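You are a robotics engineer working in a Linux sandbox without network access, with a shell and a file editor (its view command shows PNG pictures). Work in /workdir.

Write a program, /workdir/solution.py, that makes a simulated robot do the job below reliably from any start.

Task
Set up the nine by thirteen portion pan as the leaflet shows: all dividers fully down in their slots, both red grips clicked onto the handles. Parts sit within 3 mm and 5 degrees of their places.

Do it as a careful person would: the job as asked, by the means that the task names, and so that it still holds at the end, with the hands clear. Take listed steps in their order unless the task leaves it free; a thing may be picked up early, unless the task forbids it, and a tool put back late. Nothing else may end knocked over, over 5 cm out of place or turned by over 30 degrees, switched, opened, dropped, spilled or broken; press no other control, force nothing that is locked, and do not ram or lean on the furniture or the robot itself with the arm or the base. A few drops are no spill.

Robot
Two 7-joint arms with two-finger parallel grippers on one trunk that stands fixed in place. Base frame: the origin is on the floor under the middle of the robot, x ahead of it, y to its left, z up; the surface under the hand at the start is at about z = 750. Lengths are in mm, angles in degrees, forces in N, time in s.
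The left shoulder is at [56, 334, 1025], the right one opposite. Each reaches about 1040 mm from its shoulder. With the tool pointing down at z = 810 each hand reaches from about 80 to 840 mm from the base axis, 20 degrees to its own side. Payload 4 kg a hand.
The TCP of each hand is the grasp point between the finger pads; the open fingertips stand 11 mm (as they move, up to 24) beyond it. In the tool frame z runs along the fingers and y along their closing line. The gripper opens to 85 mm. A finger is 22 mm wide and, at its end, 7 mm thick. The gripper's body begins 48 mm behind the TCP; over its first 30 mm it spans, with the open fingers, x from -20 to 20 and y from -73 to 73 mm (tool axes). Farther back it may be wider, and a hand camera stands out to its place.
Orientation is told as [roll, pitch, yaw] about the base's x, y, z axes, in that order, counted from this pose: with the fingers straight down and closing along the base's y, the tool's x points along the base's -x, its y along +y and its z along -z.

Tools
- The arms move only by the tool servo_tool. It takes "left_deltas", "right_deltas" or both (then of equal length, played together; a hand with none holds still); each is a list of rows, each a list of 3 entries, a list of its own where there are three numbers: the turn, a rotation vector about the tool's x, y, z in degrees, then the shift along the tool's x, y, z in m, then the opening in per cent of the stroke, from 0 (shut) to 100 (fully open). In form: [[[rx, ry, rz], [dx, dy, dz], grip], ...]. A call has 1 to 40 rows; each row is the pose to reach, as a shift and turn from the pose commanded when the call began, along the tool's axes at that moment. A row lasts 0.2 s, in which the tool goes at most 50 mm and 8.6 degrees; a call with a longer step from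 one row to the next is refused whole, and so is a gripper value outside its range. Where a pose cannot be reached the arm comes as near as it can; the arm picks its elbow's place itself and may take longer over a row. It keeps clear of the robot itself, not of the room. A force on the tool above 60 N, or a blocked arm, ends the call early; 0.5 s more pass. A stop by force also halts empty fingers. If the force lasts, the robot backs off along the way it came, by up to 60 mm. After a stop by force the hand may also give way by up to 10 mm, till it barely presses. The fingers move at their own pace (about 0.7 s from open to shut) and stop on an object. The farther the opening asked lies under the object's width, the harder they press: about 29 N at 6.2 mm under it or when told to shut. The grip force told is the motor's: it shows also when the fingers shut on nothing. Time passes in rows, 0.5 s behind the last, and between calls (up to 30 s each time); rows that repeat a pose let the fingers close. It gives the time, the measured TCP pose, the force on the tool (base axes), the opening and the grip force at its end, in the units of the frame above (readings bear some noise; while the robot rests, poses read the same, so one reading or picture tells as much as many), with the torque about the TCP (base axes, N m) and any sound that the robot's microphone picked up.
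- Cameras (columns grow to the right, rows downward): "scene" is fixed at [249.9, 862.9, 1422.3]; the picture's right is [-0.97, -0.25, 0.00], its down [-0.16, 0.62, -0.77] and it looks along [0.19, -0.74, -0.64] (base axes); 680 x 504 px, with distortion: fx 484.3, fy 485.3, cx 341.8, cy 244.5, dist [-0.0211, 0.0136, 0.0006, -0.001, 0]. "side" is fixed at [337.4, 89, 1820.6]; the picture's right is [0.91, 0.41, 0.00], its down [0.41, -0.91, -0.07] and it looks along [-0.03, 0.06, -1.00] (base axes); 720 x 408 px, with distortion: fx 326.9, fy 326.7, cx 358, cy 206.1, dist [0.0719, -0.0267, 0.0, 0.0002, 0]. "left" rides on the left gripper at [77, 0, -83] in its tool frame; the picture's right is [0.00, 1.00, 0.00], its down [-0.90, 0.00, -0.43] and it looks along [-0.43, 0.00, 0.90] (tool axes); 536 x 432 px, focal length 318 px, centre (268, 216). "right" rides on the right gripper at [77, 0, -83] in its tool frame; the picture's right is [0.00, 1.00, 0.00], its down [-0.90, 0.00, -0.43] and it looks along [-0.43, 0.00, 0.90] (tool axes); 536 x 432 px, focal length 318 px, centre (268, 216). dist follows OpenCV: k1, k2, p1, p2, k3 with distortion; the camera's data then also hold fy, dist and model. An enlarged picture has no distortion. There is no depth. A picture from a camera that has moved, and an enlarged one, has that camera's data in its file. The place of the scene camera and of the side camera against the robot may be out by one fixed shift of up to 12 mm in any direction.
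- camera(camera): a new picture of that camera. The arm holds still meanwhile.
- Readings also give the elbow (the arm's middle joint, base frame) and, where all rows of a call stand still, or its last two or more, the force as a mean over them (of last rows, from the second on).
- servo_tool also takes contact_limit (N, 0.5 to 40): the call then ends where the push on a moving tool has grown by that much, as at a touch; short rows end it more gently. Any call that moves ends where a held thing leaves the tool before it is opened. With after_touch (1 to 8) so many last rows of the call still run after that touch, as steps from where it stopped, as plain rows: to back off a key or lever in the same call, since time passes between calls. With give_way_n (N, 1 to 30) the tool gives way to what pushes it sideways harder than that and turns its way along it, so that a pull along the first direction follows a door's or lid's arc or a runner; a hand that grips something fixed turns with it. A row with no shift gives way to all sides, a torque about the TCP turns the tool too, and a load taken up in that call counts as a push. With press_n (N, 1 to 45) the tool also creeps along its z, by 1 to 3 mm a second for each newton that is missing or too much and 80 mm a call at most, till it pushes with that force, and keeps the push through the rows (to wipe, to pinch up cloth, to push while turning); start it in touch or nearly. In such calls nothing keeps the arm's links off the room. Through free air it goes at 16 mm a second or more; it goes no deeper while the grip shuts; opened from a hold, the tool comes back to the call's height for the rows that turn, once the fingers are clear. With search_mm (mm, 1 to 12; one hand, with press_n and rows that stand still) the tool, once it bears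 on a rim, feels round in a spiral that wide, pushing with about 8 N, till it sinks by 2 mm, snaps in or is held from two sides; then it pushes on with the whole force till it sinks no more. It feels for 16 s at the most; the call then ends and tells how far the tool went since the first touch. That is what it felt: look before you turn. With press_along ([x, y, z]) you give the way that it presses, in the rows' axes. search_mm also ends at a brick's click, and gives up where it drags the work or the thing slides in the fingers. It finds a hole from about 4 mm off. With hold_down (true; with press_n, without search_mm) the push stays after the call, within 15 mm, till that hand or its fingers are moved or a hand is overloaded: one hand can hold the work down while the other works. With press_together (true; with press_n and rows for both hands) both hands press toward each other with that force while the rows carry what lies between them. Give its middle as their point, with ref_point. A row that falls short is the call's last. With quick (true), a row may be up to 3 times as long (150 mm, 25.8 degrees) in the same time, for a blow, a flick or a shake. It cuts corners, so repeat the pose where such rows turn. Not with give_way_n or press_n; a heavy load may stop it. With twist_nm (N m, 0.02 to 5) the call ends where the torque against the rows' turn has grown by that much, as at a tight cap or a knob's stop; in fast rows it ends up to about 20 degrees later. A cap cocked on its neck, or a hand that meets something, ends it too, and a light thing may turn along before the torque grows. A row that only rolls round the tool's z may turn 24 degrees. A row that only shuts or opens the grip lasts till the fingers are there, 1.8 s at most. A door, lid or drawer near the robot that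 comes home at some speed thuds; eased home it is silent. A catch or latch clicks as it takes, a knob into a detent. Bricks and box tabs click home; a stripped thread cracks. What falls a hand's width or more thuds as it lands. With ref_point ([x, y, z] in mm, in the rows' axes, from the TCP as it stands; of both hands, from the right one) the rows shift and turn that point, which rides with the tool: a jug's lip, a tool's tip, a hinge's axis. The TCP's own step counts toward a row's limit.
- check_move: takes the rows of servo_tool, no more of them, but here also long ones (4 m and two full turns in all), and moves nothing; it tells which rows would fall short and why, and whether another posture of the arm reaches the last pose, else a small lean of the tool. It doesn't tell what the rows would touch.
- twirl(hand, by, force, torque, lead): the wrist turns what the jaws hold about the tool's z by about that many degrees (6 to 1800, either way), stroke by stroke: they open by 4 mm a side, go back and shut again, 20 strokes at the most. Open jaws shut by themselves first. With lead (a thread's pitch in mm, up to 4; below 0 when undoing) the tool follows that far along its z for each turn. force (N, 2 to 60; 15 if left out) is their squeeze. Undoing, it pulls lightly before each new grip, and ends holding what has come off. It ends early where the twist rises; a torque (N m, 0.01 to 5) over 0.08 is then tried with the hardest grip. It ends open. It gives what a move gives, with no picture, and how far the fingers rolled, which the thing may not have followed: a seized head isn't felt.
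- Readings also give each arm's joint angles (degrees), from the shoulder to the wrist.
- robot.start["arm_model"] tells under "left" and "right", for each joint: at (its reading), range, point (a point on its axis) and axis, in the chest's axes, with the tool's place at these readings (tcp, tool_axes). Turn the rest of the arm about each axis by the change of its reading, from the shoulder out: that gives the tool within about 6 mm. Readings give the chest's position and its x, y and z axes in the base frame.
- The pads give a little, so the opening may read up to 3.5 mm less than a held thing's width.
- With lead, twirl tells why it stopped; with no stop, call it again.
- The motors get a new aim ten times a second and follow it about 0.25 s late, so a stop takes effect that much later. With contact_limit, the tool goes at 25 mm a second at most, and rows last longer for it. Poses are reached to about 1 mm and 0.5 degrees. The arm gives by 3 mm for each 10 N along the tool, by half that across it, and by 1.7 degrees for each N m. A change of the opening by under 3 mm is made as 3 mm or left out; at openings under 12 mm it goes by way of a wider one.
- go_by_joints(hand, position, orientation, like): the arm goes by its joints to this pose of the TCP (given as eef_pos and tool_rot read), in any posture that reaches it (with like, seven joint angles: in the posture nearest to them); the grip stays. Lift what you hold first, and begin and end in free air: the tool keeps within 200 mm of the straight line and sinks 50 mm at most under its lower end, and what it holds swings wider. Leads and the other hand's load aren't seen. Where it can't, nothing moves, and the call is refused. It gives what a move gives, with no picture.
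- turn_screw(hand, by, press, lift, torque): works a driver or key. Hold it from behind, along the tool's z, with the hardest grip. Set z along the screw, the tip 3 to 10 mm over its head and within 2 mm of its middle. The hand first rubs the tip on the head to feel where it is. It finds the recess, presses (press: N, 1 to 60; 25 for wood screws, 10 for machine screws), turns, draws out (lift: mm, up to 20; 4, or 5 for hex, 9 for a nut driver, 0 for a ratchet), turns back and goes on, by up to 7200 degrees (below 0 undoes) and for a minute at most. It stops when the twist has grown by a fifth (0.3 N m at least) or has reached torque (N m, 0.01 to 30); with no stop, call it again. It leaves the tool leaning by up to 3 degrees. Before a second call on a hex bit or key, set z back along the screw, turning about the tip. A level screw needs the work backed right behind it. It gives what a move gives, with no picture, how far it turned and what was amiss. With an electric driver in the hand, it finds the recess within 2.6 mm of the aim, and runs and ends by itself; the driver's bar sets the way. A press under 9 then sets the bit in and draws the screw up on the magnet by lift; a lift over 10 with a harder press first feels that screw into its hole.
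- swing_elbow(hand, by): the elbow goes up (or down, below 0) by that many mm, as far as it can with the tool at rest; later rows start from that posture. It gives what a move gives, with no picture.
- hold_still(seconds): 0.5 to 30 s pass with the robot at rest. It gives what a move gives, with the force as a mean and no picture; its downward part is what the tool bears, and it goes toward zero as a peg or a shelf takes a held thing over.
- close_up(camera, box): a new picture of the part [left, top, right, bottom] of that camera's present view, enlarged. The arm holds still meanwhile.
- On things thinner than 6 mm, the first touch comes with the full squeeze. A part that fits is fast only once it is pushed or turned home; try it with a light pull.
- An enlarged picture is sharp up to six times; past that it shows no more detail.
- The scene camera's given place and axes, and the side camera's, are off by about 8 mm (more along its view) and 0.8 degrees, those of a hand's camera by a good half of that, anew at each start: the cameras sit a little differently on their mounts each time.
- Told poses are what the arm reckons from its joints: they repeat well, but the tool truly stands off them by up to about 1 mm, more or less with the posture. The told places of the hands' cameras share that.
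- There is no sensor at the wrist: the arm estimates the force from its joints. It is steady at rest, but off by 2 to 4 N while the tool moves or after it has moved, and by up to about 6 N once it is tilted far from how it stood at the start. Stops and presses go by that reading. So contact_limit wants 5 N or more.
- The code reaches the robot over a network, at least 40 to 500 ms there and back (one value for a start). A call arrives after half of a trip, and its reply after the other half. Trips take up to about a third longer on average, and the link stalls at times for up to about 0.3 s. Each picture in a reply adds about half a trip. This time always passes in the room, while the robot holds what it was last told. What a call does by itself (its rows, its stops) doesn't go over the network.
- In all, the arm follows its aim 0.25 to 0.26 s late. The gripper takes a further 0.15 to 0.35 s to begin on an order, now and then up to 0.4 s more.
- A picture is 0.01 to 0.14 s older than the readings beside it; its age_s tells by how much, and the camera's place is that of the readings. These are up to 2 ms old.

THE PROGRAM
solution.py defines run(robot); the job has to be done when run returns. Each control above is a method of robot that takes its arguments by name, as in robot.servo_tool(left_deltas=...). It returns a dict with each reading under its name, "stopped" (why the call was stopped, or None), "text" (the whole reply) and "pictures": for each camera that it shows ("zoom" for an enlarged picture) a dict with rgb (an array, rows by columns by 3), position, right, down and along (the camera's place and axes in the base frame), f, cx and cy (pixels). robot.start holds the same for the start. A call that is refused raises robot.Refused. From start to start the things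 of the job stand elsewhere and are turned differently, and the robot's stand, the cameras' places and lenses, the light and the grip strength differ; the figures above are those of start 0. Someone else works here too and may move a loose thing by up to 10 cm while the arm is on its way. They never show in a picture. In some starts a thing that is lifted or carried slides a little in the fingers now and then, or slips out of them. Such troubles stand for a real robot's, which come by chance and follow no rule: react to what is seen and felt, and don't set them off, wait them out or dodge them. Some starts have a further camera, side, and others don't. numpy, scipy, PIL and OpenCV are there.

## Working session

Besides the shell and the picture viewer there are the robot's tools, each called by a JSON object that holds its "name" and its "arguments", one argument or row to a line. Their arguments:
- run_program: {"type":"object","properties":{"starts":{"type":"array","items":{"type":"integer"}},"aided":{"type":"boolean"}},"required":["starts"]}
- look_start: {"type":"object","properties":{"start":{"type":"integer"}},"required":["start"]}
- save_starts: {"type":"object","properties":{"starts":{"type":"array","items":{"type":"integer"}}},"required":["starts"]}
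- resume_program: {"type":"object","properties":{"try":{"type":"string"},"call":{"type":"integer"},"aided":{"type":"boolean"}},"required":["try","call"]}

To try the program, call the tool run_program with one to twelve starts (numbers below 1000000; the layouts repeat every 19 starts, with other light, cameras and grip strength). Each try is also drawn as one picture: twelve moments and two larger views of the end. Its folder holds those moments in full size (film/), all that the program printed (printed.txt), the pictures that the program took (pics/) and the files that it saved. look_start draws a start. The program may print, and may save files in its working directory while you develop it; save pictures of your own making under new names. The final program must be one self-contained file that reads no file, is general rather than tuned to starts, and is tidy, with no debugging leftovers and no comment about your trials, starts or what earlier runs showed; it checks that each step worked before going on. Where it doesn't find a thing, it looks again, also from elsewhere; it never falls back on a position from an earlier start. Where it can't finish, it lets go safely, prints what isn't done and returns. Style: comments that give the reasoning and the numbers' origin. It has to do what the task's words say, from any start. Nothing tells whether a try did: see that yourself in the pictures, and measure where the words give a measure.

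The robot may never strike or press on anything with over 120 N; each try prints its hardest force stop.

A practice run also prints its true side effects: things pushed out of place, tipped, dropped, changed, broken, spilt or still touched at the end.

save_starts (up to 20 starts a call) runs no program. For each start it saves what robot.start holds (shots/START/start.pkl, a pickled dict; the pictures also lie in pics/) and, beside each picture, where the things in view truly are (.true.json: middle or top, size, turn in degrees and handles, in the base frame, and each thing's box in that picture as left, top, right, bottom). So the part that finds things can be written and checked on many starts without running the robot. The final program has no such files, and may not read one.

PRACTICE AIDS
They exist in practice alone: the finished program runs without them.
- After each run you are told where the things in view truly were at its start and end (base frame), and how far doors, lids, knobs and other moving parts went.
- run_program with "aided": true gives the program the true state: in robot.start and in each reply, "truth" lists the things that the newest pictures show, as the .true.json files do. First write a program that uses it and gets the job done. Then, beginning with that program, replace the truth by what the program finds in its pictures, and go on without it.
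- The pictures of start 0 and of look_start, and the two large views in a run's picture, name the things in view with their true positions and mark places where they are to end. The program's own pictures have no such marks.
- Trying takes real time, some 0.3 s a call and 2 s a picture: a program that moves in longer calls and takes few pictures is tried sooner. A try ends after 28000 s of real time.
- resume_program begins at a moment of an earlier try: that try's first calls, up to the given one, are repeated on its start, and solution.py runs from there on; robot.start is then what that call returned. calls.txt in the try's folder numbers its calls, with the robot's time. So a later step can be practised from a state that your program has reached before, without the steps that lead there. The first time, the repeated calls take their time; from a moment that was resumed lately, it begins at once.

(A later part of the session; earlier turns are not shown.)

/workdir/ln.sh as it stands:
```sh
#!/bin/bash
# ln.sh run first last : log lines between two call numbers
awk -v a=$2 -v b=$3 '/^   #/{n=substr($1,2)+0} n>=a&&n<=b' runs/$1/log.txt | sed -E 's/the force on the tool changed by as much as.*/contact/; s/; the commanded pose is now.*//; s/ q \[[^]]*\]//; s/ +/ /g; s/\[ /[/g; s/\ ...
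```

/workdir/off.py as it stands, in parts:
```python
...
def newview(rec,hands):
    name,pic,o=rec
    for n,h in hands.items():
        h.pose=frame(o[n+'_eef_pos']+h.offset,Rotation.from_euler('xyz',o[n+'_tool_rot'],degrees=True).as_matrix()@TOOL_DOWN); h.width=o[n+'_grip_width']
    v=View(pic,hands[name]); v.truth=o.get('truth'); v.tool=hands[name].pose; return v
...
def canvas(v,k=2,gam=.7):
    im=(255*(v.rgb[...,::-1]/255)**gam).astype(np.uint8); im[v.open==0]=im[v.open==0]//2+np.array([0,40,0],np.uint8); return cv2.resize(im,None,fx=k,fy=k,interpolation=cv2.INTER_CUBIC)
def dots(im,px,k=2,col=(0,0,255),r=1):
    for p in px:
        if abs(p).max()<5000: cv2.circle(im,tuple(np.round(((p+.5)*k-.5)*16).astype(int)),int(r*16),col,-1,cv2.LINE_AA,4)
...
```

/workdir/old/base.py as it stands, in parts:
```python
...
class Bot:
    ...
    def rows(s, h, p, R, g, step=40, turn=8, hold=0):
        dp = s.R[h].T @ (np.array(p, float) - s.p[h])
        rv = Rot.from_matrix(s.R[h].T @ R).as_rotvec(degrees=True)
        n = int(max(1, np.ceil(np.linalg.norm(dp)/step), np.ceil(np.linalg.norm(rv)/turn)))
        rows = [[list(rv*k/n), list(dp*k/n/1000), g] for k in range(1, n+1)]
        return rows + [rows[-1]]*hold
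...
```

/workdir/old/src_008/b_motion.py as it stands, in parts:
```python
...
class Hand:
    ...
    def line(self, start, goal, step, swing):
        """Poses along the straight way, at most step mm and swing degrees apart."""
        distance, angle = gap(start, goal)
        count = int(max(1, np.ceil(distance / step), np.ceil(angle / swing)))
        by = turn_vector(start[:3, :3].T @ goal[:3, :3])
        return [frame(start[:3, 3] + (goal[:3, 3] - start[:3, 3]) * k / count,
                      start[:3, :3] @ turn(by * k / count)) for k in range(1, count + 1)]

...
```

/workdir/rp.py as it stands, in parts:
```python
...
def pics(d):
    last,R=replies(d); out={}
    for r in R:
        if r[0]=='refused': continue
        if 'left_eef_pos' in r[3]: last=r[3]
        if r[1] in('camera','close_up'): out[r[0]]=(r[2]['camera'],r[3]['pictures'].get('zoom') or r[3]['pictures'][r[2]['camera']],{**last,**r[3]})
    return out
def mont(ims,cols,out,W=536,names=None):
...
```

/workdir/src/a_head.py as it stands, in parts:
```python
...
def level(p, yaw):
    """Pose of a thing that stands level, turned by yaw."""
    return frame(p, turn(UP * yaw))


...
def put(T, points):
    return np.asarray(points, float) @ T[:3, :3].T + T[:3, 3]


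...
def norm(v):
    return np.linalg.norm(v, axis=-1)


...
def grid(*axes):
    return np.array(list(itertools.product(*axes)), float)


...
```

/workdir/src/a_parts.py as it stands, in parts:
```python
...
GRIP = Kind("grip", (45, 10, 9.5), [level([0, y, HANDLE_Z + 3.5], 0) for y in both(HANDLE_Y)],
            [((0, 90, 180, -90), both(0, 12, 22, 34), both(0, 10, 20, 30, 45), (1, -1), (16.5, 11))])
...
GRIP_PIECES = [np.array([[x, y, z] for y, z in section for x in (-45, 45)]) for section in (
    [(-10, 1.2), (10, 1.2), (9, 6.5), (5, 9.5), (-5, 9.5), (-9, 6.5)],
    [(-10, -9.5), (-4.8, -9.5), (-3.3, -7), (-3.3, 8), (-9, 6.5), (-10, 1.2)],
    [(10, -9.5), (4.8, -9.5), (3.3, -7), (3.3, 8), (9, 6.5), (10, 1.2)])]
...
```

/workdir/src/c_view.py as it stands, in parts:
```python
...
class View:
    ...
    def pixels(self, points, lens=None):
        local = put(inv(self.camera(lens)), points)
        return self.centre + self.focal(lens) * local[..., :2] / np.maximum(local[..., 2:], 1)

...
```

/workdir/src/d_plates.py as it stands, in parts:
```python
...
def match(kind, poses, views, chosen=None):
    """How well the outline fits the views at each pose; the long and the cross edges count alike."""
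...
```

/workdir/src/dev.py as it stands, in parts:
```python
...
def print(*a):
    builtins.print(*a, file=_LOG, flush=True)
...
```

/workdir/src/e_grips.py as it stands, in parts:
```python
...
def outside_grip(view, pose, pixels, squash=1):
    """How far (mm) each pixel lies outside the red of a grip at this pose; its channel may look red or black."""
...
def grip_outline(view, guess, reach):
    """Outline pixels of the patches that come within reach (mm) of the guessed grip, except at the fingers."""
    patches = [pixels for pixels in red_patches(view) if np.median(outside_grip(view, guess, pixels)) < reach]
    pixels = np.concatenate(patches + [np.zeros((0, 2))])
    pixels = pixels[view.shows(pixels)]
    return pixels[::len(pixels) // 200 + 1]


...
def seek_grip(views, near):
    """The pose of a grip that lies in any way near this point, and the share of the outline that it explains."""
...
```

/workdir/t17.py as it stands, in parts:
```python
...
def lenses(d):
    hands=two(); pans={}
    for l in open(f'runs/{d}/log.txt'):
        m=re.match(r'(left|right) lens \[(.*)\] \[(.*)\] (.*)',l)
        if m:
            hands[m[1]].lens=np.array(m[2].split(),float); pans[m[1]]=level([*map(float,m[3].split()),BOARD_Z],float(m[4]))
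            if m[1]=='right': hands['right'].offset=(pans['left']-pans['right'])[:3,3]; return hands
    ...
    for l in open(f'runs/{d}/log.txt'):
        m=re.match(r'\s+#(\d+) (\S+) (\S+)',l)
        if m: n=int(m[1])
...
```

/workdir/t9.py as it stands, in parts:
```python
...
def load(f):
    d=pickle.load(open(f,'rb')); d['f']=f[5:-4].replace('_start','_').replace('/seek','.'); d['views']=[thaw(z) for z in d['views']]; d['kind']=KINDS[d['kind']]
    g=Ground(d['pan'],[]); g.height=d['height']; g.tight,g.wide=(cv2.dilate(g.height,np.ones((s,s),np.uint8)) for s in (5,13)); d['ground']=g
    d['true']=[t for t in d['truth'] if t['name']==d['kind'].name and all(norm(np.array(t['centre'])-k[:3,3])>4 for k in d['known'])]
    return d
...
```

```bash
cd /workdir && cat src/a_head.py src/a_parts.py src/c_view.py
```

```text
"""Sets up the portion pan: three long dividers, six short ones, two red grips.

Lengths are in mm, angles in degrees, poses are 4 x 4 matrices in the base frame.
"""
import copy
import functools
import itertools

import cv2
import numpy as np
from scipy import ndimage
from scipy.optimize import least_squares
from scipy.spatial import ConvexHull, cKDTree
from scipy.spatial.transform import Rotation

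X, Y, UP = np.eye(3)


class Trouble(Exception):
    """A step did not work out."""


class Dropped(Trouble):
    """The fingers have lost what they held."""

    def __init__(self, message, hand):
        super().__init__(message)
        self.hand = hand


# ---------------------------------------------------------------- geometry

def turn(vector):
    """Rotation matrix of a rotation vector in degrees."""
    return cv2.Rodrigues(np.radians(np.asarray(vector, float)))[0]


def turn_vector(R):
    return Rotation.from_matrix(R).as_rotvec(degrees=True)


def frame(p=(0, 0, 0), R=np.eye(3)):
    T = np.eye(4)
    T[:3, :3], T[:3, 3] = R, p
    return T


def level(p, yaw):
    """Pose of a thing that stands level, turned by yaw."""
    return frame(p, turn(UP * yaw))


def inv(T):
    return frame(-T[:3, :3].T @ T[:3, 3], T[:3, :3].T)


def put(T, points):
    return np.asarray(points, float) @ T[:3, :3].T + T[:3, 3]


def shifted(T, by):
    """T moved along the base's axes."""
    return frame(T[:3, 3] + by, T[:3, :3])


def nudged(T, d):
    """T moved by d[:3] along and turned by d[3:] about its own axes."""
    return T @ frame(d[:3], turn(d[3:6]))


def gap(A, B):
    """Distance and angle between two poses."""
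    return norm(A[:3, 3] - B[:3, 3]), norm(turn_vector(A[:3, :3].T @ B[:3, :3]))


def norm(v):
    return np.linalg.norm(v, axis=-1)


def unit(v):
    return v / np.maximum(norm(v), 1e-9)[..., None]


def wrap(angle, period=360):
    return (angle + period / 2) % period - period / 2


def bearing(v):
    return np.degrees(np.arctan2(v[..., 1], v[..., 0]))

def tilt(direction):
    """Angle of a unit vector from straight down."""
    return np.degrees(np.arccos(np.clip(-direction[..., 2], -1, 1)))


def grid(*axes):
    return np.array(list(itertools.product(*axes)), float)


def span(low, high, step):
    return np.arange(low, high + step / 2, step)


def both(*values):
    """The values and their negatives."""
    return sorted({s * v for v in values for s in (-1, 1)})


HALF_TURN = level([0, 0, 0], 180)


# ---------------------------------------------------------------- the gripper

TOOL_DOWN = np.diag([-1.0, 1.0, -1.0])  # the tool's axes at roll, pitch, yaw = 0
CAMERA_LEAN = 25.5                      # from the tool's z towards the fingers
CAMERA = frame([77, 0, -83], turn(-Y * CAMERA_LEAN) @ turn(UP * 90))  # right, down, along; in the tool's frame
PICTURE, FOCAL = np.array([536.0, 432.0]), 318.0
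STROKE = 85.0
FINGER_HALF = 11.0


def pointing(yaw, lean=0):
    """Tool axes: fingers down, then leaned towards the camera's side."""
    return turn(UP * yaw) @ turn(Y * lean) @ TOOL_DOWN


def tip_length(width):
    """How far the fingertips stand beyond the TCP (felt on the board at these openings)."""
    return np.interp(width, [0, 16, 30, 46, 56, 66, 85], [24, 24.4, 23.7, 21.6, 19.7, 17.6, 11])


def gripper_pieces(width):
    """The gripper as convex pieces (corner points, tool frame), measured in its camera's pictures."""
    tip, y = tip_length(width), width / 2
    shapes = [(FINGER_HALF, [(y, tip), (y + 7, tip), (y + 9, tip - 30), (y + 13, tip - 38), (y, tip - 38)]),
              (14, [(y, tip - 38), (y + 13, tip - 36), (y + 32, tip - 47), (y + 32, tip - 58), (y, tip - 52)]),
              (20, [(y + 1, tip - 42), (y + 14, tip - 42), (y + 32, tip - 55), (73, -68), (73, -95), (5, -95)])]
    pieces = [np.array([[s * x, side * a, b] for a, b in outline for s in (-1, 1)])
              for x, outline in shapes for side in (-1, 1)]
    return pieces + [grid((-22, 22), (-40, 40), (-80, -48)),      # palm
                     grid((-45, 45), (-45, 45), (-310, -78)),     # body and wrist
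                     grid((-80, 80), (-45, 45), (-230, -105)),    # what stands out from them
                     grid((45, 102), (-20, 20), (-125, -74))]     # the camera


@functools.lru_cache(None)
def gripper_skin(width):
    """Points all over the gripper, closest on the fingers."""
    skin = []
    for piece, apart in zip(gripper_pieces(width), [3, 3, 4, 4, 5, 5, 5, 14, 14, 6]):
        for a, b, c in piece[ConvexHull(piece).simplices]:
            shares = np.linspace(0, 1, int(norm(np.array([b - a, c - a])).max() / apart * 1.5) + 2)
            uv = grid(shares, shares)
            points = a + uv[uv.sum(1) < 1.001] @ [b - a, c - a]
            skin.append(np.c_[points, np.floor(points / apart), np.full(len(points), apart)])
    skin = np.concatenate(skin)
    thinned = skin[np.unique(skin[:, 3:], axis=0, return_index=True)[1], :3]
    return np.concatenate([thinned] + gripper_pieces(width))


# ---------------------------------------------------------------- the parts
# Sizes as measured in the hand cameras' pictures and by touch.

TABLE_Z = 750.0
BOARD_Z = TABLE_Z + 12
# The pan's frame lies on the board, under the pan's middle, with y from handle to handle.
RIM = np.array([116.0, 166.5])    # half sizes of the middle line of its 3 mm wall
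RIM_TOP, PAN_FLOOR = 54.0, 4.0
HANDLE_Y, HANDLE_Z, HANDLE_HALF = 200.0, 46.5, 50.0
# A part's frame lies in its middle, with x along it and z to the side that ends on top.
HALF_HEIGHT, HALF_THICK = 23.0, 1.0
RACK_TOP = BOARD_Z + 54           # top edge of a divider that stands in its rack
LONG_AT = (np.arange(3) - 1) * 229 / 4      # the slots divide the inside evenly
SHORT_AT = (np.arange(6) - 2.5) * 330 / 7


class Hold:
    """A way to hold a part; pose is the tool's in the part's frame.

    roll is the side that the fingers come from (0: its top), along their place on it,
    lean their slant lengthwise, and depth how far past that side the tips reach.
    """

    def __init__(self, size, roll, along, lean, facing, depth, width=None):
        self.roll, self.along, self.lean, self.depth = roll, along, lean, depth
        across, towards = size[[2, 1]] if roll % 180 else size[[1, 2]]
        self.width = 2 * across if width is None else width
        self.pinch = self.width > 40  # a divider from edge to edge
        self.shallow = self.pinch and depth < 3  # and off what it lies flat on
        self.opening = self.width + (10 if self.pinch else 14)
        self.closed = self.width - 9 if self.pinch else 0  # the full squeeze needs 6.2 mm
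        side, R = turn(X * roll), pointing(180 if facing > 0 else 0, lean)
        corner = R[:, 0] * FINGER_HALF * np.sign(np.round(R[2, 0], 3))  # from a tip's lower corner to its middle
        tips = np.array([along, 0, towards - depth]) + corner * [self.shallow, 0, 1]
        self.pose = frame(side @ (tips - R[:, 2] * tip_length(self.width)), side @ R)
        self.middle = side @ [along, 0, towards - depth / 2]  # of what the pads cover


class Kind:
    """One sort of part: its half sizes, its places in the pan's frame, and the ways to hold it."""

    def __init__(self, name, size, slots, holds):
        self.name, self.size, self.half, self.slots = name, np.array(size), size[0], slots
        self.corners = grid(*[(-v, v) for v in size])
        # Points all through it, short of its sides by what a measured pose may be off.
        self.cloud = grid(*[np.linspace(-v, v, int(v / 1.5) + 1) for v in np.maximum(self.size - 2.5, 0)])
        self.holds = [Hold(self.size, *row) for rows in holds for row in itertools.product(*rows)]


class Divider(Kind):
    def __init__(self, name, length, notches, notch_side, slots, pitch, places):
        a, h = length / 2, HALF_HEIGHT
        unbroken = [at for at in both(0, 6, 12, 18, 26) if np.abs(notches - at).min() > 10]
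        super().__init__(name, (a, HALF_THICK, h), slots, [
            ((0, 180), places, (-20, -10, 0, 5, 10, 15, 20, 25, 35), (1, -1), (25, 15)),
            ((90, -90), both(0, 6, 12, 18, 26, 36, 50), both(0, 12, 24), (1, -1), [11]),
            # Flat fingertips slide over a 2 mm edge; their corners hold it, the better the more they lean.
            ((90, -90), unbroken, both(15, 25, 35), (1, -1), [2])])
        self.pitch = pitch  # in its rack
        corners = [(-a + 3, h), (-a, h - 3), (-a, 3 - h), (3 - a, -h),
                   (a - 3, -h), (a, 3 - h), (a, h - 3), (a - 3, h)]
        for at in notches[::-1]:  # 3.2 wide, half the height deep, with a 9.5 wide mouth
            corners += [(at + 4.75, h), (at + 1.6, h - 5), (at + 1.6, 0),
                        (at - 1.6, 0), (at - 1.6, h - 5), (at - 4.75, h)]
        points, outward = [], []
        for (x0, z0), (x1, z1) in zip(corners, corners[1:] + corners[:1]):
            size = np.hypot(x1 - x0, z1 - z0)
            # The few edges across the divider are sampled closely: only they fix it lengthwise.
            count = int(size / (6 if z0 == z1 else 2.5))
            for share in (np.arange(count) + 0.5) / max(count, 1):
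                points.append([x0 + share * (x1 - x0), 0, (z0 + share * (z1 - z0)) * notch_side])
                outward.append([(z1 - z0) / size, 0, (x0 - x1) / size * notch_side])
        self.points, self.outward = np.array(points), np.array(outward)
        self.lengthwise = np.abs(self.outward[:, 0]) < 0.01


# The slots are listed from far to near as seen from the rack, so nothing is carried over a filled one.
LONG = Divider("long divider", 328, SHORT_AT, 1,
               [level([x, 0, PAN_FLOOR + HALF_HEIGHT], 90) for x in LONG_AT[::-1]],
               40, both(0, 14, 30, 47, 62, 94, 125))
SHORT = Divider("short divider", 227, LONG_AT, -1,
                [level([0, y, PAN_FLOOR + HALF_HEIGHT], 0) for y in SHORT_AT[::-1]],
                30, both(0, 12, 21, 28.6, 36, 57, 80))
# Clicked on, a grip's middle is 3.5 mm over the handle's wire.
GRIP = Kind("grip", (45, 10, 9.5), [level([0, y, HANDLE_Z + 3.5], 0) for y in both(HANDLE_Y)],
            [((0, 90, 180, -90), both(0, 12, 22, 34), both(0, 10, 20, 30, 45), (1, -1), (16.5, 11))])
# Its section as three convex pieces (y, z): the rounded back and the channel's two lips.
GRIP_PIECES = [np.array([[x, y, z] for y, z in section for x in (-45, 45)]) for section in (
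    [(-10, 1.2), (10, 1.2), (9, 6.5), (5, 9.5), (-5, 9.5), (-9, 6.5)],
    [(-10, -9.5), (-4.8, -9.5), (-3.3, -7), (-3.3, 8), (-9, 6.5), (-10, 1.2)],
    [(10, -9.5), (4.8, -9.5), (3.3, -7), (3.3, 8), (9, 6.5), (10, 1.2)])]
# Where the channel is open: the way it faces, and its corners.
GRIP_MOUTHS = [(s * X, grid([45 * s], (-3.5, 3.5), (-9.5, 1.2))) for s in (-1, 1)] + [
    (-UP, grid((-45, 45), (-3.5, 3.5), [-9.5]))]

# ---------------------------------------------------------------- pictures

class View:
    """A hand camera's picture, with the camera's place.

    hand.lens corrects the told camera: a shift and a turn in its own axes, and
    the focal length in per cent.
    """

    def __init__(self, picture, hand):
        self.hand = hand
        self.rgb = picture["rgb"].astype(np.float32)
        axes = np.array([picture["right"], picture["down"], picture["along"]]).T
        self.told = frame(picture["position"], Rotation.from_matrix(axes).as_matrix())
        self.f = picture["f"]
        self.centre = np.array([picture["cx"], picture["cy"]]) - 0.5  # pixel middles are whole numbers here
        self.size = np.array(self.rgb.shape[1::-1])
        self.warmth = self.rgb[..., 0] - self.rgb[..., 2]  # wood is warm, pan and steel are not
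        # Edge strengths are taken on the root of the brightness, which evens out the grain.
        root = cv2.GaussianBlur(np.sqrt(self.rgb + 4), (0, 0), 0.8)
        self.slopes = np.dstack([cv2.Sobel(root, -1, 1, 0, scale=1 / 8), cv2.Sobel(root, -1, 0, 1, scale=1 / 8)])
        self.open = np.ones(self.rgb.shape[:2], np.uint8)
        self.hide(hand, 6)

    def cover(self, corners):
        """Takes what a convex thing with these corners covers out of the picture."""
        local = put(inv(self.camera()), corners)
        if local[:, 2].max() > 5:
            pixels = self.centre + self.f * local[:, :2] / np.maximum(local[:, 2:], 5)
            hull = cv2.convexHull(np.clip(pixels, -2e4, 2e4).astype(np.int32))
            cv2.fillConvexPoly(self.open, hull, 0)
            cv2.polylines(self.open, [hull], True, 0, 7)
        return self

    def hide(self, hand, count=None):
        for piece in gripper_pieces(hand.width)[:count]:
            self.cover(put(hand.pose, piece))
        return self

    def without(self, corners):
        view = copy.copy(self)
        view.open = self.open.copy()
        return view.cover(corners)

    def without_edges(self, boxes):
        """A copy without the long edges of these boxes, given by their corners."""
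        view = copy.copy(self)
        view.open = self.open.copy()
        for corners in boxes:
            pixels = np.clip(np.rint(self.pixels(corners)), -2e4, 2e4).astype(int).tolist()
            for i, j in itertools.product(range(8), (1, 2, 4)):
                if i & j and norm(corners[i] - corners[i - j]) > 80:
                    cv2.line(view.open, pixels[i], pixels[i - j], 0, 3)
        return view

    def camera(self, lens=None):
        return nudged(shifted(self.told, self.hand.offset), self.hand.lens if lens is None else lens)

    @property
    def eye(self):
        return self.camera()[:3, 3]

    def focal(self, lens=None):
        return self.f * (1 + (self.hand.lens if lens is None else lens)[6] / 100)

    def pixels(self, points, lens=None):
        local = put(inv(self.camera(lens)), points)
        return self.centre + self.focal(lens) * local[..., :2] / np.maximum(local[..., 2:], 1)

    def rays(self, pixels):
        flat = (np.asarray(pixels) - self.centre) / self.focal()
        return unit(np.concatenate([flat, np.ones_like(flat[..., :1])], -1) @ self.camera()[:3, :3].T)

    def on_level(self, pixels, z):
        rays = self.rays(pixels)
        return self.eye + rays * ((z - self.eye[2]) / np.minimum(rays[..., 2:], -1e-3))

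    def shows(self, pixels):
        inside = ((pixels > 2) & (pixels < self.size - 3)).all(-1)
        u, v = np.moveaxis(np.clip(pixels + 0.5, 0, self.size - 1).astype(int), -1, 0)
        return inside & (self.open[v, u] > 0)

    def normals(self, points, tangents):
        """The pixels of points on edges, and unit vectors across these edges in the picture."""
        pixels = self.pixels(points)
        along = unit(self.pixels(points + tangents) - pixels)
        return pixels, np.stack([along[..., 1], -along[..., 0]], -1)

    def from_above(self, image, origin, shape, scale, z):
        """The image redrawn as a map of the level z (rows along x), and where that map is valid."""
        grid = np.stack(np.meshgrid(np.arange(shape[0]), np.arange(shape[1]), [0], indexing="ij"), -1)[:, :, 0]
        pixels = self.pixels(grid * scale + [origin[0], origin[1], z])
        return sample(image, pixels), self.shows(pixels)


def sample(image, pixels):
    """The image's values at any array of pixel places, interpolated."""
    flat = pixels.reshape(-1, 2).astype(np.float32)
    rows = np.concatenate([flat, np.zeros((-len(flat) % 1024, 2), np.float32)]).reshape(-1, 1024, 2)
    values = cv2.remap(image, rows, None, cv2.INTER_LINEAR, borderMode=cv2.BORDER_REPLICATE)
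    return values.reshape(-1, *image.shape[2:])[:len(flat)].reshape(*pixels.shape[:-1], *image.shape[2:])


def peaks(profiles, offsets):
    """Place and height of each row's maximum; the height is 0 where that lies at the row's end."""
    rows, best = np.arange(len(profiles)), profiles.argmax(1)
    k = np.clip(best, 1, len(offsets) - 2)
    a, b, c = profiles[rows, k - 1], profiles[rows, k], profiles[rows, k + 1]
    place = offsets[k] + (offsets[1] - offsets[0]) * np.clip(0.5 * (a - c) / np.minimum(a - 2 * b + c, -1e-9), -1, 1)
    return place, np.where(k == best, b, 0)


# ---------------------------------------------------------------- the pan

def rim_samples():
    """Points on the rim's middle line and the outward direction at each, in the pan's frame."""
    points, outward = [], []
    for axis, side in itertools.product((0, 1), (-1, 1)):
        reach = RIM[1 - axis] - 14  # short of the rounded corners
        for along in np.linspace(-reach, reach, int(reach / 3)):
            outward.append(np.eye(3)[axis] * side)
            points.append(outward[-1] * RIM[axis] + np.eye(3)[1 - axis] * along + UP * (RIM_TOP - 1.5))
    return np.array(points), np.array(outward)


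RIM_POINTS, RIM_OUTWARD = rim_samples()


class RimEdges:
    """Where a picture shows the step from the dark pan to the wood, near the rim of a guessed pose."""

    def __init__(self, view, pan, reach):
        eye = put(inv(pan), view.eye)
        tangents = np.cross(UP, RIM_OUTWARD)
        # The rim is round, so its outline lies beside its middle line, square to the line of sight.
        aside = unit(np.cross(tangents, eye - RIM_POINTS))
        points = RIM_POINTS + 1.3 * aside
        pixels, normals = view.normals(put(pan, points), tangents @ pan[:3, :3].T)
        normals *= np.sign(((view.pixels(put(pan, points + aside)) - pixels) * normals).sum(1))[:, None]
        offsets = np.arange(-reach - 3, reach + 3.01, 0.5)
        along = np.stack([-normals[:, 1], normals[:, 0]], 1)[:, None, None] * np.arange(-2, 3)[:, None]
        places = pixels[:, None, None] + offsets[:, None, None] * normals[:, None, None] + along
        rise = ndimage.gaussian_filter1d(sample(view.warmth, places).mean(2), 1.5, axis=1, order=1) * 2
        place, height = peaks(rise[:, 6:-6], offsets[6:-6])
        # A wall that is seen from outside mirrors the wood and has no such step.
        expected = view.shows(pixels) & (((eye - RIM_POINTS) * RIM_OUTWARD).sum(1) < 25)
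        found = expected & (height > 3)
        self.view, self.expected = view, expected.sum()
        self.points, self.outward = points[found], RIM_OUTWARD[found]
        self.pixels, self.normals = (pixels + place[:, None] * normals)[found], normals[found]

    def misses(self, pan, lens=None):
        return ((self.view.pixels(put(pan, self.points), lens) - self.pixels) * self.normals).sum(1)


def slid(pose, d):
    """The pose moved by d = (x, y, yaw) in its own level."""
    return pose @ level([d[0], d[1], 0], d[2])


def solve(residuals, count):
    return least_squares(residuals, np.zeros(count), loss="soft_l1", f_scale=0.3, max_nfev=12).x


def fit_pan(view, guess, reach=8):
    """The pan's pose in this picture, or None if its rim is not near the guess."""
    pan = guess
    for span in (reach, 3, 2):
        edges = RimEdges(view, pan, span)
        if len(edges.points) < 20:
            return None
        # A side that is not in view leaves the guess as it is.
        pan = slid(pan, solve(lambda d: np.r_[edges.misses(slid(pan, d)), 0.15 * d], 3))
    good = np.abs(RimEdges(view, pan, 2).misses(pan)) < 0.7
    return pan if good.sum() > max(20, 0.4 * edges.expected) else None


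def search_pan(view):
    """A rough pose of the pan: the rectangle of its size that is cool inside and warm all round."""
    scale, origin, shape = 3.0, np.array([100.0, -600.0]), (290, 420)
    hue = view.warmth / (view.rgb[..., 0] + view.rgb[..., 2] + 20)
    warm, valid = view.from_above(np.clip(hue, 0.05, 0.25) / 0.2, origin, shape, scale, BOARD_Z + RIM_TOP)
    best = (0.0, None)
    for yaw in range(-60, 61, 2):
        sides = []
        for outward in (X, -X, Y, -Y):
            middle = RIM_POINTS[RIM_OUTWARD @ outward > 0][::2]
            steps = np.zeros(shape, np.float32)
            pad = 80
            padded, seen = np.pad(warm, pad), np.pad(valid, pad)
            for point in middle:
                (a, b), (c, d) = (np.rint((turn(UP * yaw) @ (point + outward * k))[:2] / scale).astype(int) + pad
                                  for k in (7, -5))
                outer, inner = np.s_[a:a + shape[0], b:b + shape[1]], np.s_[c:c + shape[0], d:d + shape[1]]
                steps += (padded[outer] - padded[inner]) * (seen[outer] & seen[inner])
            sides.append(steps / len(middle))
        score = np.sort(sides, 0)[1:3].mean(0) + np.mean(sides, 0)  # one side may be hidden
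        if score.max() > best[0]:
            cell = np.unravel_index(score.argmax(), shape)
            best = (score.max(), level([*(origin + scale * np.array(cell)), BOARD_Z], yaw))
    return best[1] if best[0] > 0.6 else None


def calibrate(hand, views, pan):
    """Fits the hand's lens to several views of the rim, and returns the pan's pose.

    The priors: the mount is off by some 5 mm and 0.5 degrees, and each single
    reading of the arm by some 0.3 mm and 0.06 degrees.
    """
    mount = 0.3 / np.array([3, 3, 8, 0.5, 0.5, 0.5, 0.3])
    reading = 0.3 / np.array([0.3, 0.3, 0.3, 0.06, 0.06, 0.06])
    own = np.zeros((len(views), 6))
    for reach in (16, 10, 5, 3, 3):
        edges = [RimEdges(view, pan, reach) for view in views]

        def residuals(d):
            lens, each = hand.lens + d[3:10], own + d[10:].reshape(-1, 6)
            misses = [e.misses(slid(pan, d), lens + np.r_[extra, 0]) for e, extra in zip(edges, each)]
            return np.concatenate(misses + [mount * lens, (reading * each).ravel()])

        d = solve(residuals, 10 + own.size)
        pan, hand.lens, own = slid(pan, d), hand.lens + d[3:10], own + d[10:].reshape(-1, 6)
    if any(fit_pan(view, pan, 3) is None for view in views):
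        raise Trouble(f"the {hand.name} camera's views of the pan do not agree")
    return pan
```

```bash
cd /workdir && grep -n -E "lens|SEEN grip|CHECK|in hand|last look \[.*\] 0\.[0-9]+$|rolls" runs/019_start121/log.txt | cut -c1-220 | head -60; ./ln.sh 019_start121 480 490 120; ./ln.sh 019_start121 545 553 120
```

```text
15:left lens [-0.1 -1.1  3.6 -0.1 -0.3 -0.  -0.5] [497.6  48. ] 0.5502349597957329
27:right lens [-1.9  8.7  0.1 -0.3 -0.1 -0.7  0.1] [498.9  48. ] 0.7345321475761863
633:rolls [(-0.8, 0.65, -1.75), (-0.0, 0.49, -0.46), (1.0, 0.43, 2.43), (-0.7, 0.57, -0.36), (-1.0, 0.42, -0.38), (-0.0, 0.49, -0.46), (1.0, 0.43, 2.43), (-0.1, 0.52, -0.04)]
634:SEEN grip [-208.6 -183.3    8.8] x [ 0.8 -0.6 -0. ] z [ 0. -0.  1.] 0.43 err [-1  0  0] tilt 0
647:rolls [(-0.8, 0.64, -1.7), (-0.7, 0.56, -0.2), (1.0, 0.41, 2.5), (-0.0, 0.46, -0.48), (-1.0, 0.41, -0.33), (-0.1, 0.53, 0.25), (1.0, 0.4, 2.5), (-0.0, 0.46, -0.48)]
648:SEEN grip [-207.1 -185.2    8.7] x [-0.8  0.6 -0. ] z [-0.  0.  1.] 0.4 err [-1  0  0] tilt 0
661:rolls [(-0.8, 0.62, -1.59), (-0.0, 0.47, -0.44), (1.0, 0.41, 2.42), (-0.8, 0.55, -0.61), (-1.0, 0.44, -0.58), (-0.0, 0.47, -0.44), (1.0, 0.41, 2.43), (-0.1, 0.53, 0.16)]
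662:SEEN grip [-207.2 -184.9    8.6] x [ 0.8 -0.6  0. ] z [-0.  0.  1.] 0.41 err [-1  0  0] tilt 0
675:rolls [(-0.8, 0.63, -1.64), (-0.7, 0.54, -0.22), (1.0, 0.39, 2.46), (-0.0, 0.46, -0.62), (-1.0, 0.44, -0.44), (-0.2, 0.53, 0.16), (1.0, 0.39, 2.46), (-0.0, 0.46, -0.62)]
676:SEEN grip [-207.5 -184.8    8.9] x [-0.8  0.6 -0. ] z [-0.  0.  1.] 0.39 err [0 0 0] tilt 0
690:rolls [(1.0, 0.72, 2.71), (-0.0, 0.7, -0.03), (-1.0, 0.63, 0.45), (0.0, 0.63, 0.07), (1.0, 0.72, 2.71), (-0.0, 0.7, -0.03), (-1.0, 0.63, 0.45), (0.0, 0.63, 0.07)]
691:SEEN grip [-206.1 -184.7    9.3] x [ 0.8 -0.6 -0. ] z [0. 0. 1.] 0.72 err [0 1 0] tilt 0
701:last look [-0.4 -1.5 -0. ] 0.85
708:in hand [ 0.1 -0.3 -1.8] [ 0.   1.3 -0.1] 0.93 err [-1  0 -3] tilt 1
711:in hand [-0.2 -0.2 -0.1] [0.  0.2 0. ] 0.9 err [-1  0 -3] tilt 2
716:in hand [0.  0.2 0.2] [0.  1.7 0. ] 0.91 err [-1 -1 -3] tilt 0
723:CHECK [-0.2  0.9 -2.1] [-0.   0.6 -0.2] 0.43 err [-1  0 -2] tilt 0
736:rolls [(-0.7, 0.7, -0.07), (1.0, 0.64, 1.54), (0.7, 0.38, -0.62), (-0.8, 0.7, -1.88), (-0.0, 0.61, 0.58), (1.0, 0.64, 1.54), (-0.0, 0.65, -1.6), (-1.0, 0.57, -0.75)]
737:SEEN grip [  -0.7 -199.3   48. ] x [-1. -0.  0.] z [ 0. -0.  1.] 0.64 err [-1  0 -2] tilt 0
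741:last look [-0.1  0.5 -0. ] 0.64
748:in hand [ 0.1 -0.1 -0.5] [ 0.  -0.2 -0. ] 0.96 err [-1 -1 -3] tilt 3
751:in hand [ 0.   0.4 -0.1] [ 0.  -0.2  0. ] 0.96 err [-1 -1 -2] tilt 3
756:in hand [ 0.4 -0.   0.7] [-0.   4.9  0. ] 0.9 err [-1  0 -3] tilt 7
760:in hand [-0.   0.1 -0.1] [-0.   0.1  0. ] 0.96 err [-2  0 -2] tilt 1
765:in hand [ 0.2 -0.   0.1] [-0.  -0.5 -0. ] 0.83 err [-1 -1 -3] tilt 0
772:CHECK [-2.4 -0.5 -2.6] [-0.   0.2 -0.1] 0.44 err [-1  0 -3] tilt 0
785:rolls [(-0.7, 0.71, -0.1), (1.0, 0.64, 1.51), (0.7, 0.38, -0.5), (-0.8, 0.7, -1.99), (-0.0, 0.61, 0.65), (1.0, 0.64, 1.51), (-0.0, 0.65, -1.42), (-1.0, 0.58, -0.7)]
786:SEEN grip [  -0.8 -199.2   48.1] x [-1. -0.  0.] z [ 0. -0.  1.] 0.64 err [-1  0 -2] tilt 0
790:last look [-0.3  0.6 -0. ] 0.63
797:in hand [0.1 0.3 0.2] [ 0.  -0.1 -0. ] 0.96 err [-2 -1 -3] tilt 2
800:in hand [-0.  -0.3 -0. ] [ 0.  -0.1 -0. ] 0.95 err [-1 -1 -2] tilt 2
805:in hand [0.3 0.1 0.7] [-0.   4.6 -0. ] 0.92 err [ 0  0 -2] tilt 7
809:in hand [ 0.1  0.5 -0.2] [-0.   0.1  0. ] 0.95 err [-1  0 -3] tilt 1
814:in hand [-0.3 -0.1 -0. ] [ 0.  -1.2 -0. ] 0.83 err [-1 -1 -3] tilt 0
821:CHECK [-2.8 -0.9 -2.7] [ 1.3  0.3 -0.1] 0.69 err [-2  0 -3] tilt 0
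834:rolls [(1.0, 0.8, 2.43), (-0.1, 0.67, -0.09), (-1.0, 0.78, 0.85), (-0.1, 0.63, 0.11), (1.0, 0.81, 2.35), (-0.1, 0.68, -0.1), (-1.0, 0.78, 0.85), (-0.1, 0.62, 0.34)]
835:SEEN grip [-221.8   79.9    8.3] x [ 0. -1. -0.] z [ 0. -0.  1.] 0.8 err [ 0  0 -1] tilt 0
840:last look [-0.2  0.3  0. ] 0.9
861:rolls [(-0.1, 0.78, 0.11), (-1.0, 0.58, 0.09), (0.0, 0.7, 0.33), (1.0, 0.75, 2.35), (0.1, 0.69, 0.36), (-1.0, 0.58, 0.09), (0.0, 0.7, 0.31), (1.0, 0.75, 2.35)]
862:SEEN grip [-204.    90.4    8.8] x [ 0.2 -1.  -0. ] z [-0. -0.  1.] 0.75 err [0 0 0] tilt 0
880:rolls [(-0.1, 0.78, 0.28), (-1.0, 0.54, 0.04), (0.1, 0.66, 0.41), (1.0, 0.68, 2.53), (-0.0, 0.67, 0.5), (-1.0, 0.54, 0.04), (0.0, 0.68, 0.17), (1.0, 0.68, 2.53)]
881:SEEN grip [-160.    11.2    8.9] x [-0.2  1.   0. ] z [-0. -0.  1.] 0.68 err [0 0 0] tilt 0
885:last look [-0.1 -1.   0. ] 0.86
892:in hand [-1.4  0.6  3.1] [ 0.   3.3 -0.5] 0.77 err [2 1 2] tilt 14
895:in hand [ 0.3 -0.  -0.2] [0. 0. 0.] 0.77 err [2 1 2] tilt 13
900:in hand [ 0.4 -0.2 -0.5] [0.  0.7 0.1] 0.75 err [1 1 1] tilt 10
908:CHECK [-0.4 -1.   0.4] [1.8 0.1 0.1] 0.92 err [ 0 -1 -1] tilt 0
 #480 989s r [328.1 45.4 1080.6] [0 16 180] F [0 0 -2] w 85.2 
 #481 camera right 
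 #482 991s r [252. -105.1 940.4] [0 16 150] F [-1 0 0] w 85.2 
 #483 close_up right [144, 53, 396, 256] 
 #484 994s r [339.7 -210.5 924.3] [-26 -17 -180] F [2 0 2] w 85.2 
 #485 close_up right [159, 51, 395, 242] 
 #486 1000s r [203.9 -104.2 919.3] [32 -12 -89] F [-1 0 -1] w 85.2 
 #487 close_up right [156, 66, 359, 229] 
rolls [(-0.8, 0.65, -1.75), (-0.0, 0.49, -0.46), (1.0, 0.43, 2.43), (-0.7, 0.57, -0.36), (-1.0, 0.42, -0.38), (-0.0, 0.4
SEEN grip [-208.6 -183.3 8.8] x [0.8 -0.6 -0. ] z [0. -0. 1.] 0.43 err [-1 0 0] tilt 0
the grip was not found; trying again
 #488 1008s l [434.5 76.5 1033.8] [0 25 -180] F [-1 0 -2] w 84.8 
 #489 camera left 
pan moved [-0.4 1. ] -0.16
 #490 1009s l [326. 47.8 1081.9] [0 15 -180] F [0 0 -2] w 84.8 
 #545 1119s r [500.9 -152.4 828.3] [0 1 -179] F [-6 -5 24] w 20.1 cl28 ['heard: snap']
clicks 1 -3.6574653479901826
 #546 close_up right [93, 122, 446, 407] 
in hand [0. 0.2 0.2] [0. 1.7 0. ] 0.91 err [-1 -1 -3] tilt 0
 #547 1121s r [500.9 -152.4 828.3] [0 1 -179] F [0 -2 1] w 34.0 
 #548 1123s r [500.4 -152.2 875.9] [0 1 -179] F [1 1 0] w 34.0 
 #549 1124s r [541.5 -152.6 985.3] [0 -14 180] F [1 -1 0] w 85.2 
 #550 close_up right [150, 57, 383, 245] 
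 #551 1131s r [421.6 -178.3 968.6] [21 -21 -31] F [0 -1 -1] w 85.2 
 #552 close_up right [138, 48, 376, 241] 
CHECK [-0.2 0.9 -2.1] [-0. 0.6 -0.2] 0.43 err [-1 0 -2] tilt 0
the grip is not home in its place; trying again
 #553 1137s r [436.1 17.5 1033.5] [0 25 180] F [-1 -1 -1] w 85.2 
```

```bash
cd /workdir && cat > t26.py <<'EOF'
from t17 import *
d='019_start121'; P=pics(d); hands=lenses(d); ims=[]
for group,doubt in (((483,485,487),[8,8,8,20,10,10]),((550,552),[3,3,3,.3,3,3])):
    views=[newview(P[c],hands) for c in group]
    c=views[0]; ts=[t for v in views for t in v.truth if 'grip' in t['name']]
    t=min(ts,key=lambda t:norm(views[0].pixels(np.array(t['centre']))-c.size/2)); print(t)
    p,s=seek_grip(views,np.array(t['centre'])); print(s,p[:3,3])
    for v in views:
        im=canvas(v,1)
        px=grip_outline(v,p,8); miss=outside_grip(v,p,px)
        print(v.rgb.shape, np.percentile(miss,[5,25,50,75,95]))
        dots(im,px,1,(0,255,0),1)
        for piece in GRIP_PIECES:
            q=v.pixels(put(p,piece)); cv2.polylines(im,[cv2.convexHull(q.astype(np.int32))],True,(255,255,0),1)
        ims.append(im)
mont(ims,3,'v/a.png',560)
EOF
python t26.py
```

```text
{'name': 'silicone grip', 'centre': [293.0, -139.0, 771.0], 'size': [20.0, 90.0, 19.0], 'yaw': -125.0, 'tilt': 0, 'foot_top_z': [762.0, 781.0]}
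rolls [(-0.8, 0.66, -1.68), (-0.1, 0.51, -0.33), (1.0, 0.48, 2.46), (-0.7, 0.62, -0.5), (-1.0, 0.43, -0.09), (-0.0, 0.48, -0.21), (1.0, 0.48, 2.45), (-0.1, 0.56, 0.08)]
0.47811781844894036 [ 291.95 -138.43  770.73]
(432, 536, 3) [-7.34 -0.81 -0.58  0.08  0.43]
(432, 536, 3) [-5.58 -4.58 -0.58 -0.13  0.4 ]
(432, 536, 3) [-6.39 -4.13 -0.78  0.    0.33]
{'name': 'silicone grip', 'centre': [501.0, -152.0, 812.0], 'size': [20.0, 90.0, 19.0], 'yaw': -89.0, 'tilt': 0, 'foot_top_z': [802.0, 821.0]}
rolls [(-0.8, 0.71, -0.86), (-0.8, 0.7, -0.04), (1.0, 0.48, 1.06), (0.6, 0.3, -0.55), (-1.0, 0.41, -0.11), (-0.0, 0.53, 0.23), (1.0, 0.48, 1.06), (-0.0, 0.53, -0.97)]
0.4784330394042575 [ 500.14 -152.24  809.59]
(432, 536, 3) [-5.23 -4.75 -0.45 -0.25 -0.13]
(432, 536, 3) [-5.36 -4.43 -0.49 -0.23 -0.08]
```

View /workdir/v/a.png

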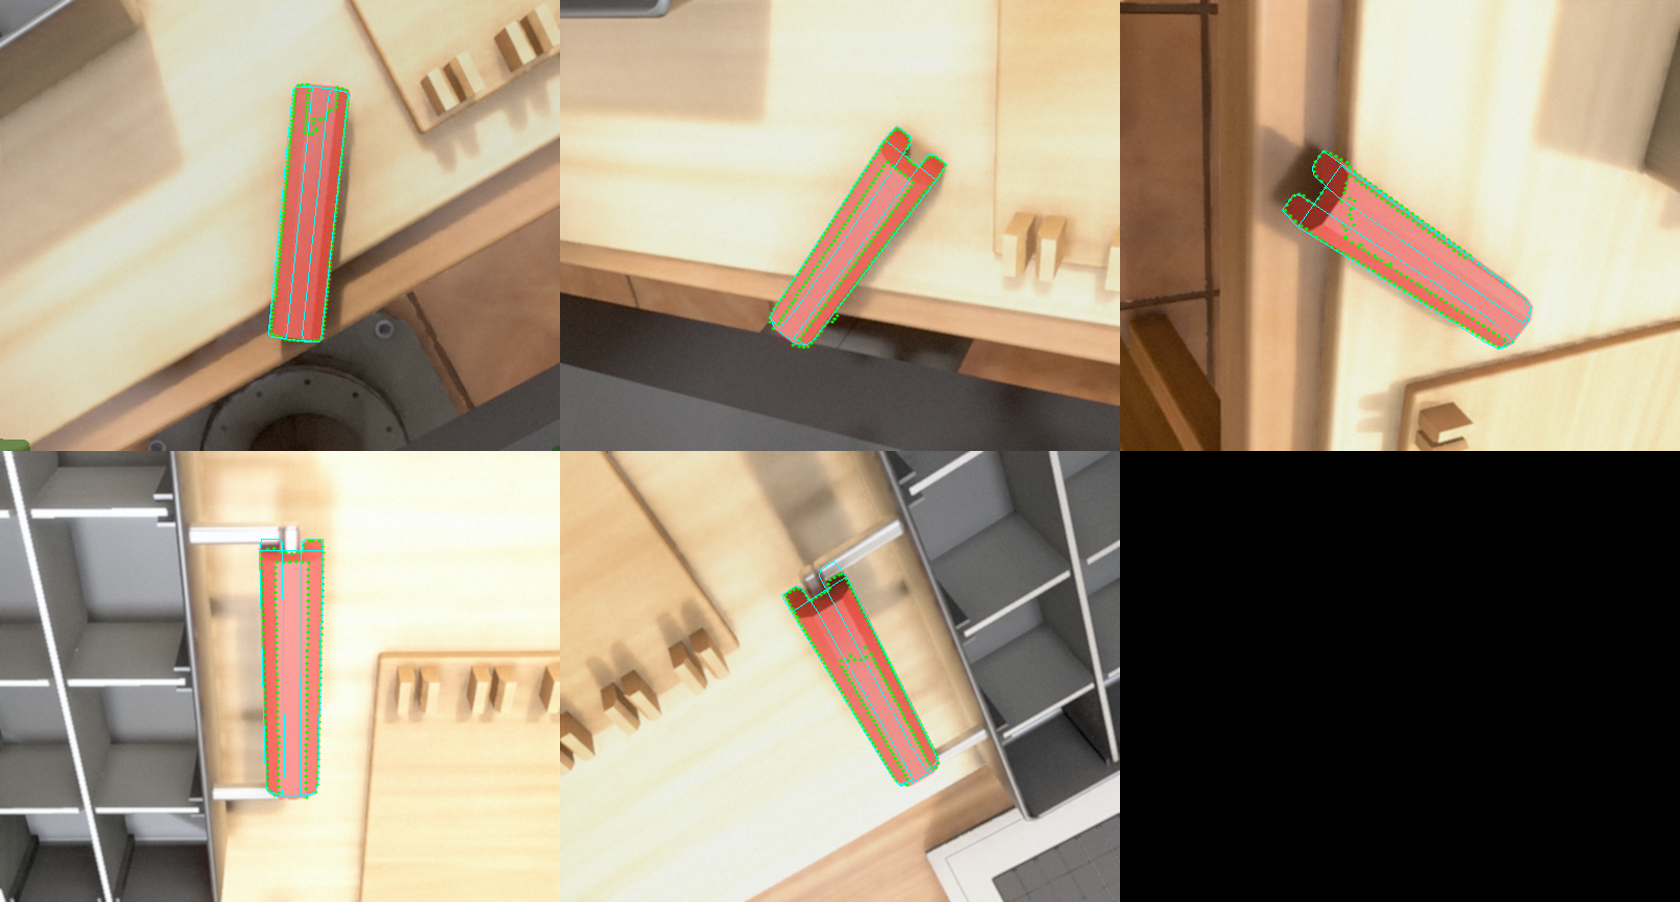

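```bash
cd /workdir && ls runs | awk -F_ '{print $1}' | uniq -c; du -sh runs; cat > t27.py <<'EOF'
from t17 import *
import io,contextlib
# label pixels by true grip pose (upright grips only), in the pictures used for SEEN grip / CHECK
data=[]
for d in sorted(glob.glob('runs/01[1-9]_*')):
    d=d[5:]
    try: P=pics(d); hands=lenses(d)
    except Exception as e: continue
    if hands is None: continue
    cams=[]; used=set()
    for l in open(f'runs/{d}/log.txt'):
        m=re.match(r'\s+#(\d+) (\S+) (\S+)',l)
        if m and m[2]=='close_up': cams.append(int(m[1]))
        if m and m[2]=='camera': cams=[]
        if l.startswith('SEEN grip') or l.startswith('CHECK'):
            cs=cams[-3:] if l[0]=='S' else cams[-2:]
            if not cs: continue
            key=(l[0],P[cs[0]][0])
            if key in used: continue
            views=[newview(P[c],hands) for c in cs]
            c=views[0]; ts=[t for v in views for t in (v.truth or []) if 'grip' in t['name']]
            if not ts: continue
            t=min(ts,key=lambda t:norm(views[0].pixels(np.array(t['centre']))-c.size/2))
            if t['tilt']>3: continue
            used.add(key)
            pose=level(t['centre'],t['yaw']+90)
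            for v,cn in zip(views,cs):
                data.append(dict(d=d,n=cn,rgb=v.rgb.astype(np.uint8),open=v.open,hull=v.pixels(put(pose,GRIP.corners)),top=v.pixels(put(pose,grid((-40,40),(-4,4),[9.5])))))
pickle.dump(data,open('v/red.pkl','wb')); print(len(data),len({x['d'][4:] for x in data}))
EOF
python t27.py
```

```text
      1 002
      1 003
      1 004
      8 005
      1 006
      3 007
      3 008
      4 009
      8 010
      4 011
      2 012
      2 013
      8 014
      6 015
      6 016
      6 017
      5 018
      6 019
11G	runs
208 28
```

```bash
cd /workdir && cat > t28.py <<'EOF'
import pickle,numpy as np,cv2
D=pickle.load(open('v/red.pkl','rb'))
H=np.zeros((2,400,400)); rows=[]
for x in D:
    rgb=cv2.GaussianBlur(x['rgb'].astype(np.float32),(0,0),0.8)
    top=np.zeros(rgb.shape[:2],np.uint8); cv2.fillConvexPoly(top,cv2.convexHull(x['top'].astype(np.int32)),1)
    hull=np.zeros(rgb.shape[:2],np.uint8); cv2.fillConvexPoly(hull,cv2.convexHull(x['hull'].astype(np.int32)),1)
    inner=cv2.erode(hull,np.ones((25,25),np.uint8))&x['open']; outer=(1-cv2.dilate(hull,np.ones((31,31),np.uint8)))&x['open']
    t=rgb[(top&x['open'])>0]
    if len(t): rows.append((x['d'],x['n'],np.median(t,0)))
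    for k,m in enumerate((inner,outer)):
        p=rgb[m>0]; p=p[p[:,0]>40]
        g=np.clip(p[:,1]/p[:,0],0,0.999); b=np.clip(p[:,2]/p[:,0],0,.999)
        np.add.at(H[k],((b*400).astype(int),(g*400).astype(int)),1)
im=np.zeros((400,400,3),np.uint8)
im[...,2]=np.clip(np.log1p(H[0])*35,0,255); im[...,1]=np.clip(np.log1p(H[1])*25,0,255)
im=cv2.resize(im,None,fx=2,fy=2,interpolation=cv2.INTER_NEAREST)
for k in range(0,800,80): cv2.line(im,(k,0),(k,800),(90,60,60)); cv2.line(im,(0,k),(800,k),(90,60,60))
cv2.imwrite('v/a.png',im)
rows.sort(key=lambda r:-r[2][1]/r[2][0])
for r in rows[:25]: print(r[0],r[1],r[2].round(),(r[2][1:]/r[2][0]).round(2))
EOF
python t28.py
```

```text
019_start121 550 [251. 131. 125.] [0.52 0.5 ]
019_start121 552 [230. 113. 105.] [0.49 0.45]
019_start121 528 [254. 121. 108.] [0.48 0.42]
014_start105 399 [225. 106.  98.] [0.47 0.43]
019_start121 485 [228. 107. 100.] [0.47 0.44]
019_start121 487 [234. 107.  99.] [0.46 0.42]
018_start118 583 [254. 111. 103.] [0.44 0.4 ]
014_start102 374 [254. 108.  97.] [0.42 0.38]
018_start118 551 [222.  92.  85.] [0.42 0.38]
014_start106 361 [190.  79.  80.] [0.41 0.42]
015_start110 499 [198.  81.  75.] [0.41 0.38]
019_start121 524 [254. 104.  91.] [0.41 0.36]
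015_start108 584 [176.  71.  65.] [0.41 0.37]
015_start112 666 [255. 101.  88.] [0.4  0.35]
017_start116 521 [205.  81.  74.] [0.4  0.36]
015_start111 965 [240.  95.  83.] [0.39 0.35]
018_start118 500 [185.  73.  68.] [0.39 0.37]
014_start102 372 [254. 100.  90.] [0.39 0.35]
014_start105 365 [213.  83.  78.] [0.39 0.37]
011_start7 532 [254.  99.  87.] [0.39 0.34]
018_start113 625 [244.  94.  87.] [0.38 0.35]
014_start102 402 [255.  98.  85.] [0.38 0.33]
018_start119 523 [248.  95.  87.] [0.38 0.35]
015_start108 576 [216.  83.  77.] [0.38 0.36]
018_start113 585 [185.  71.  65.] [0.38 0.35]
```

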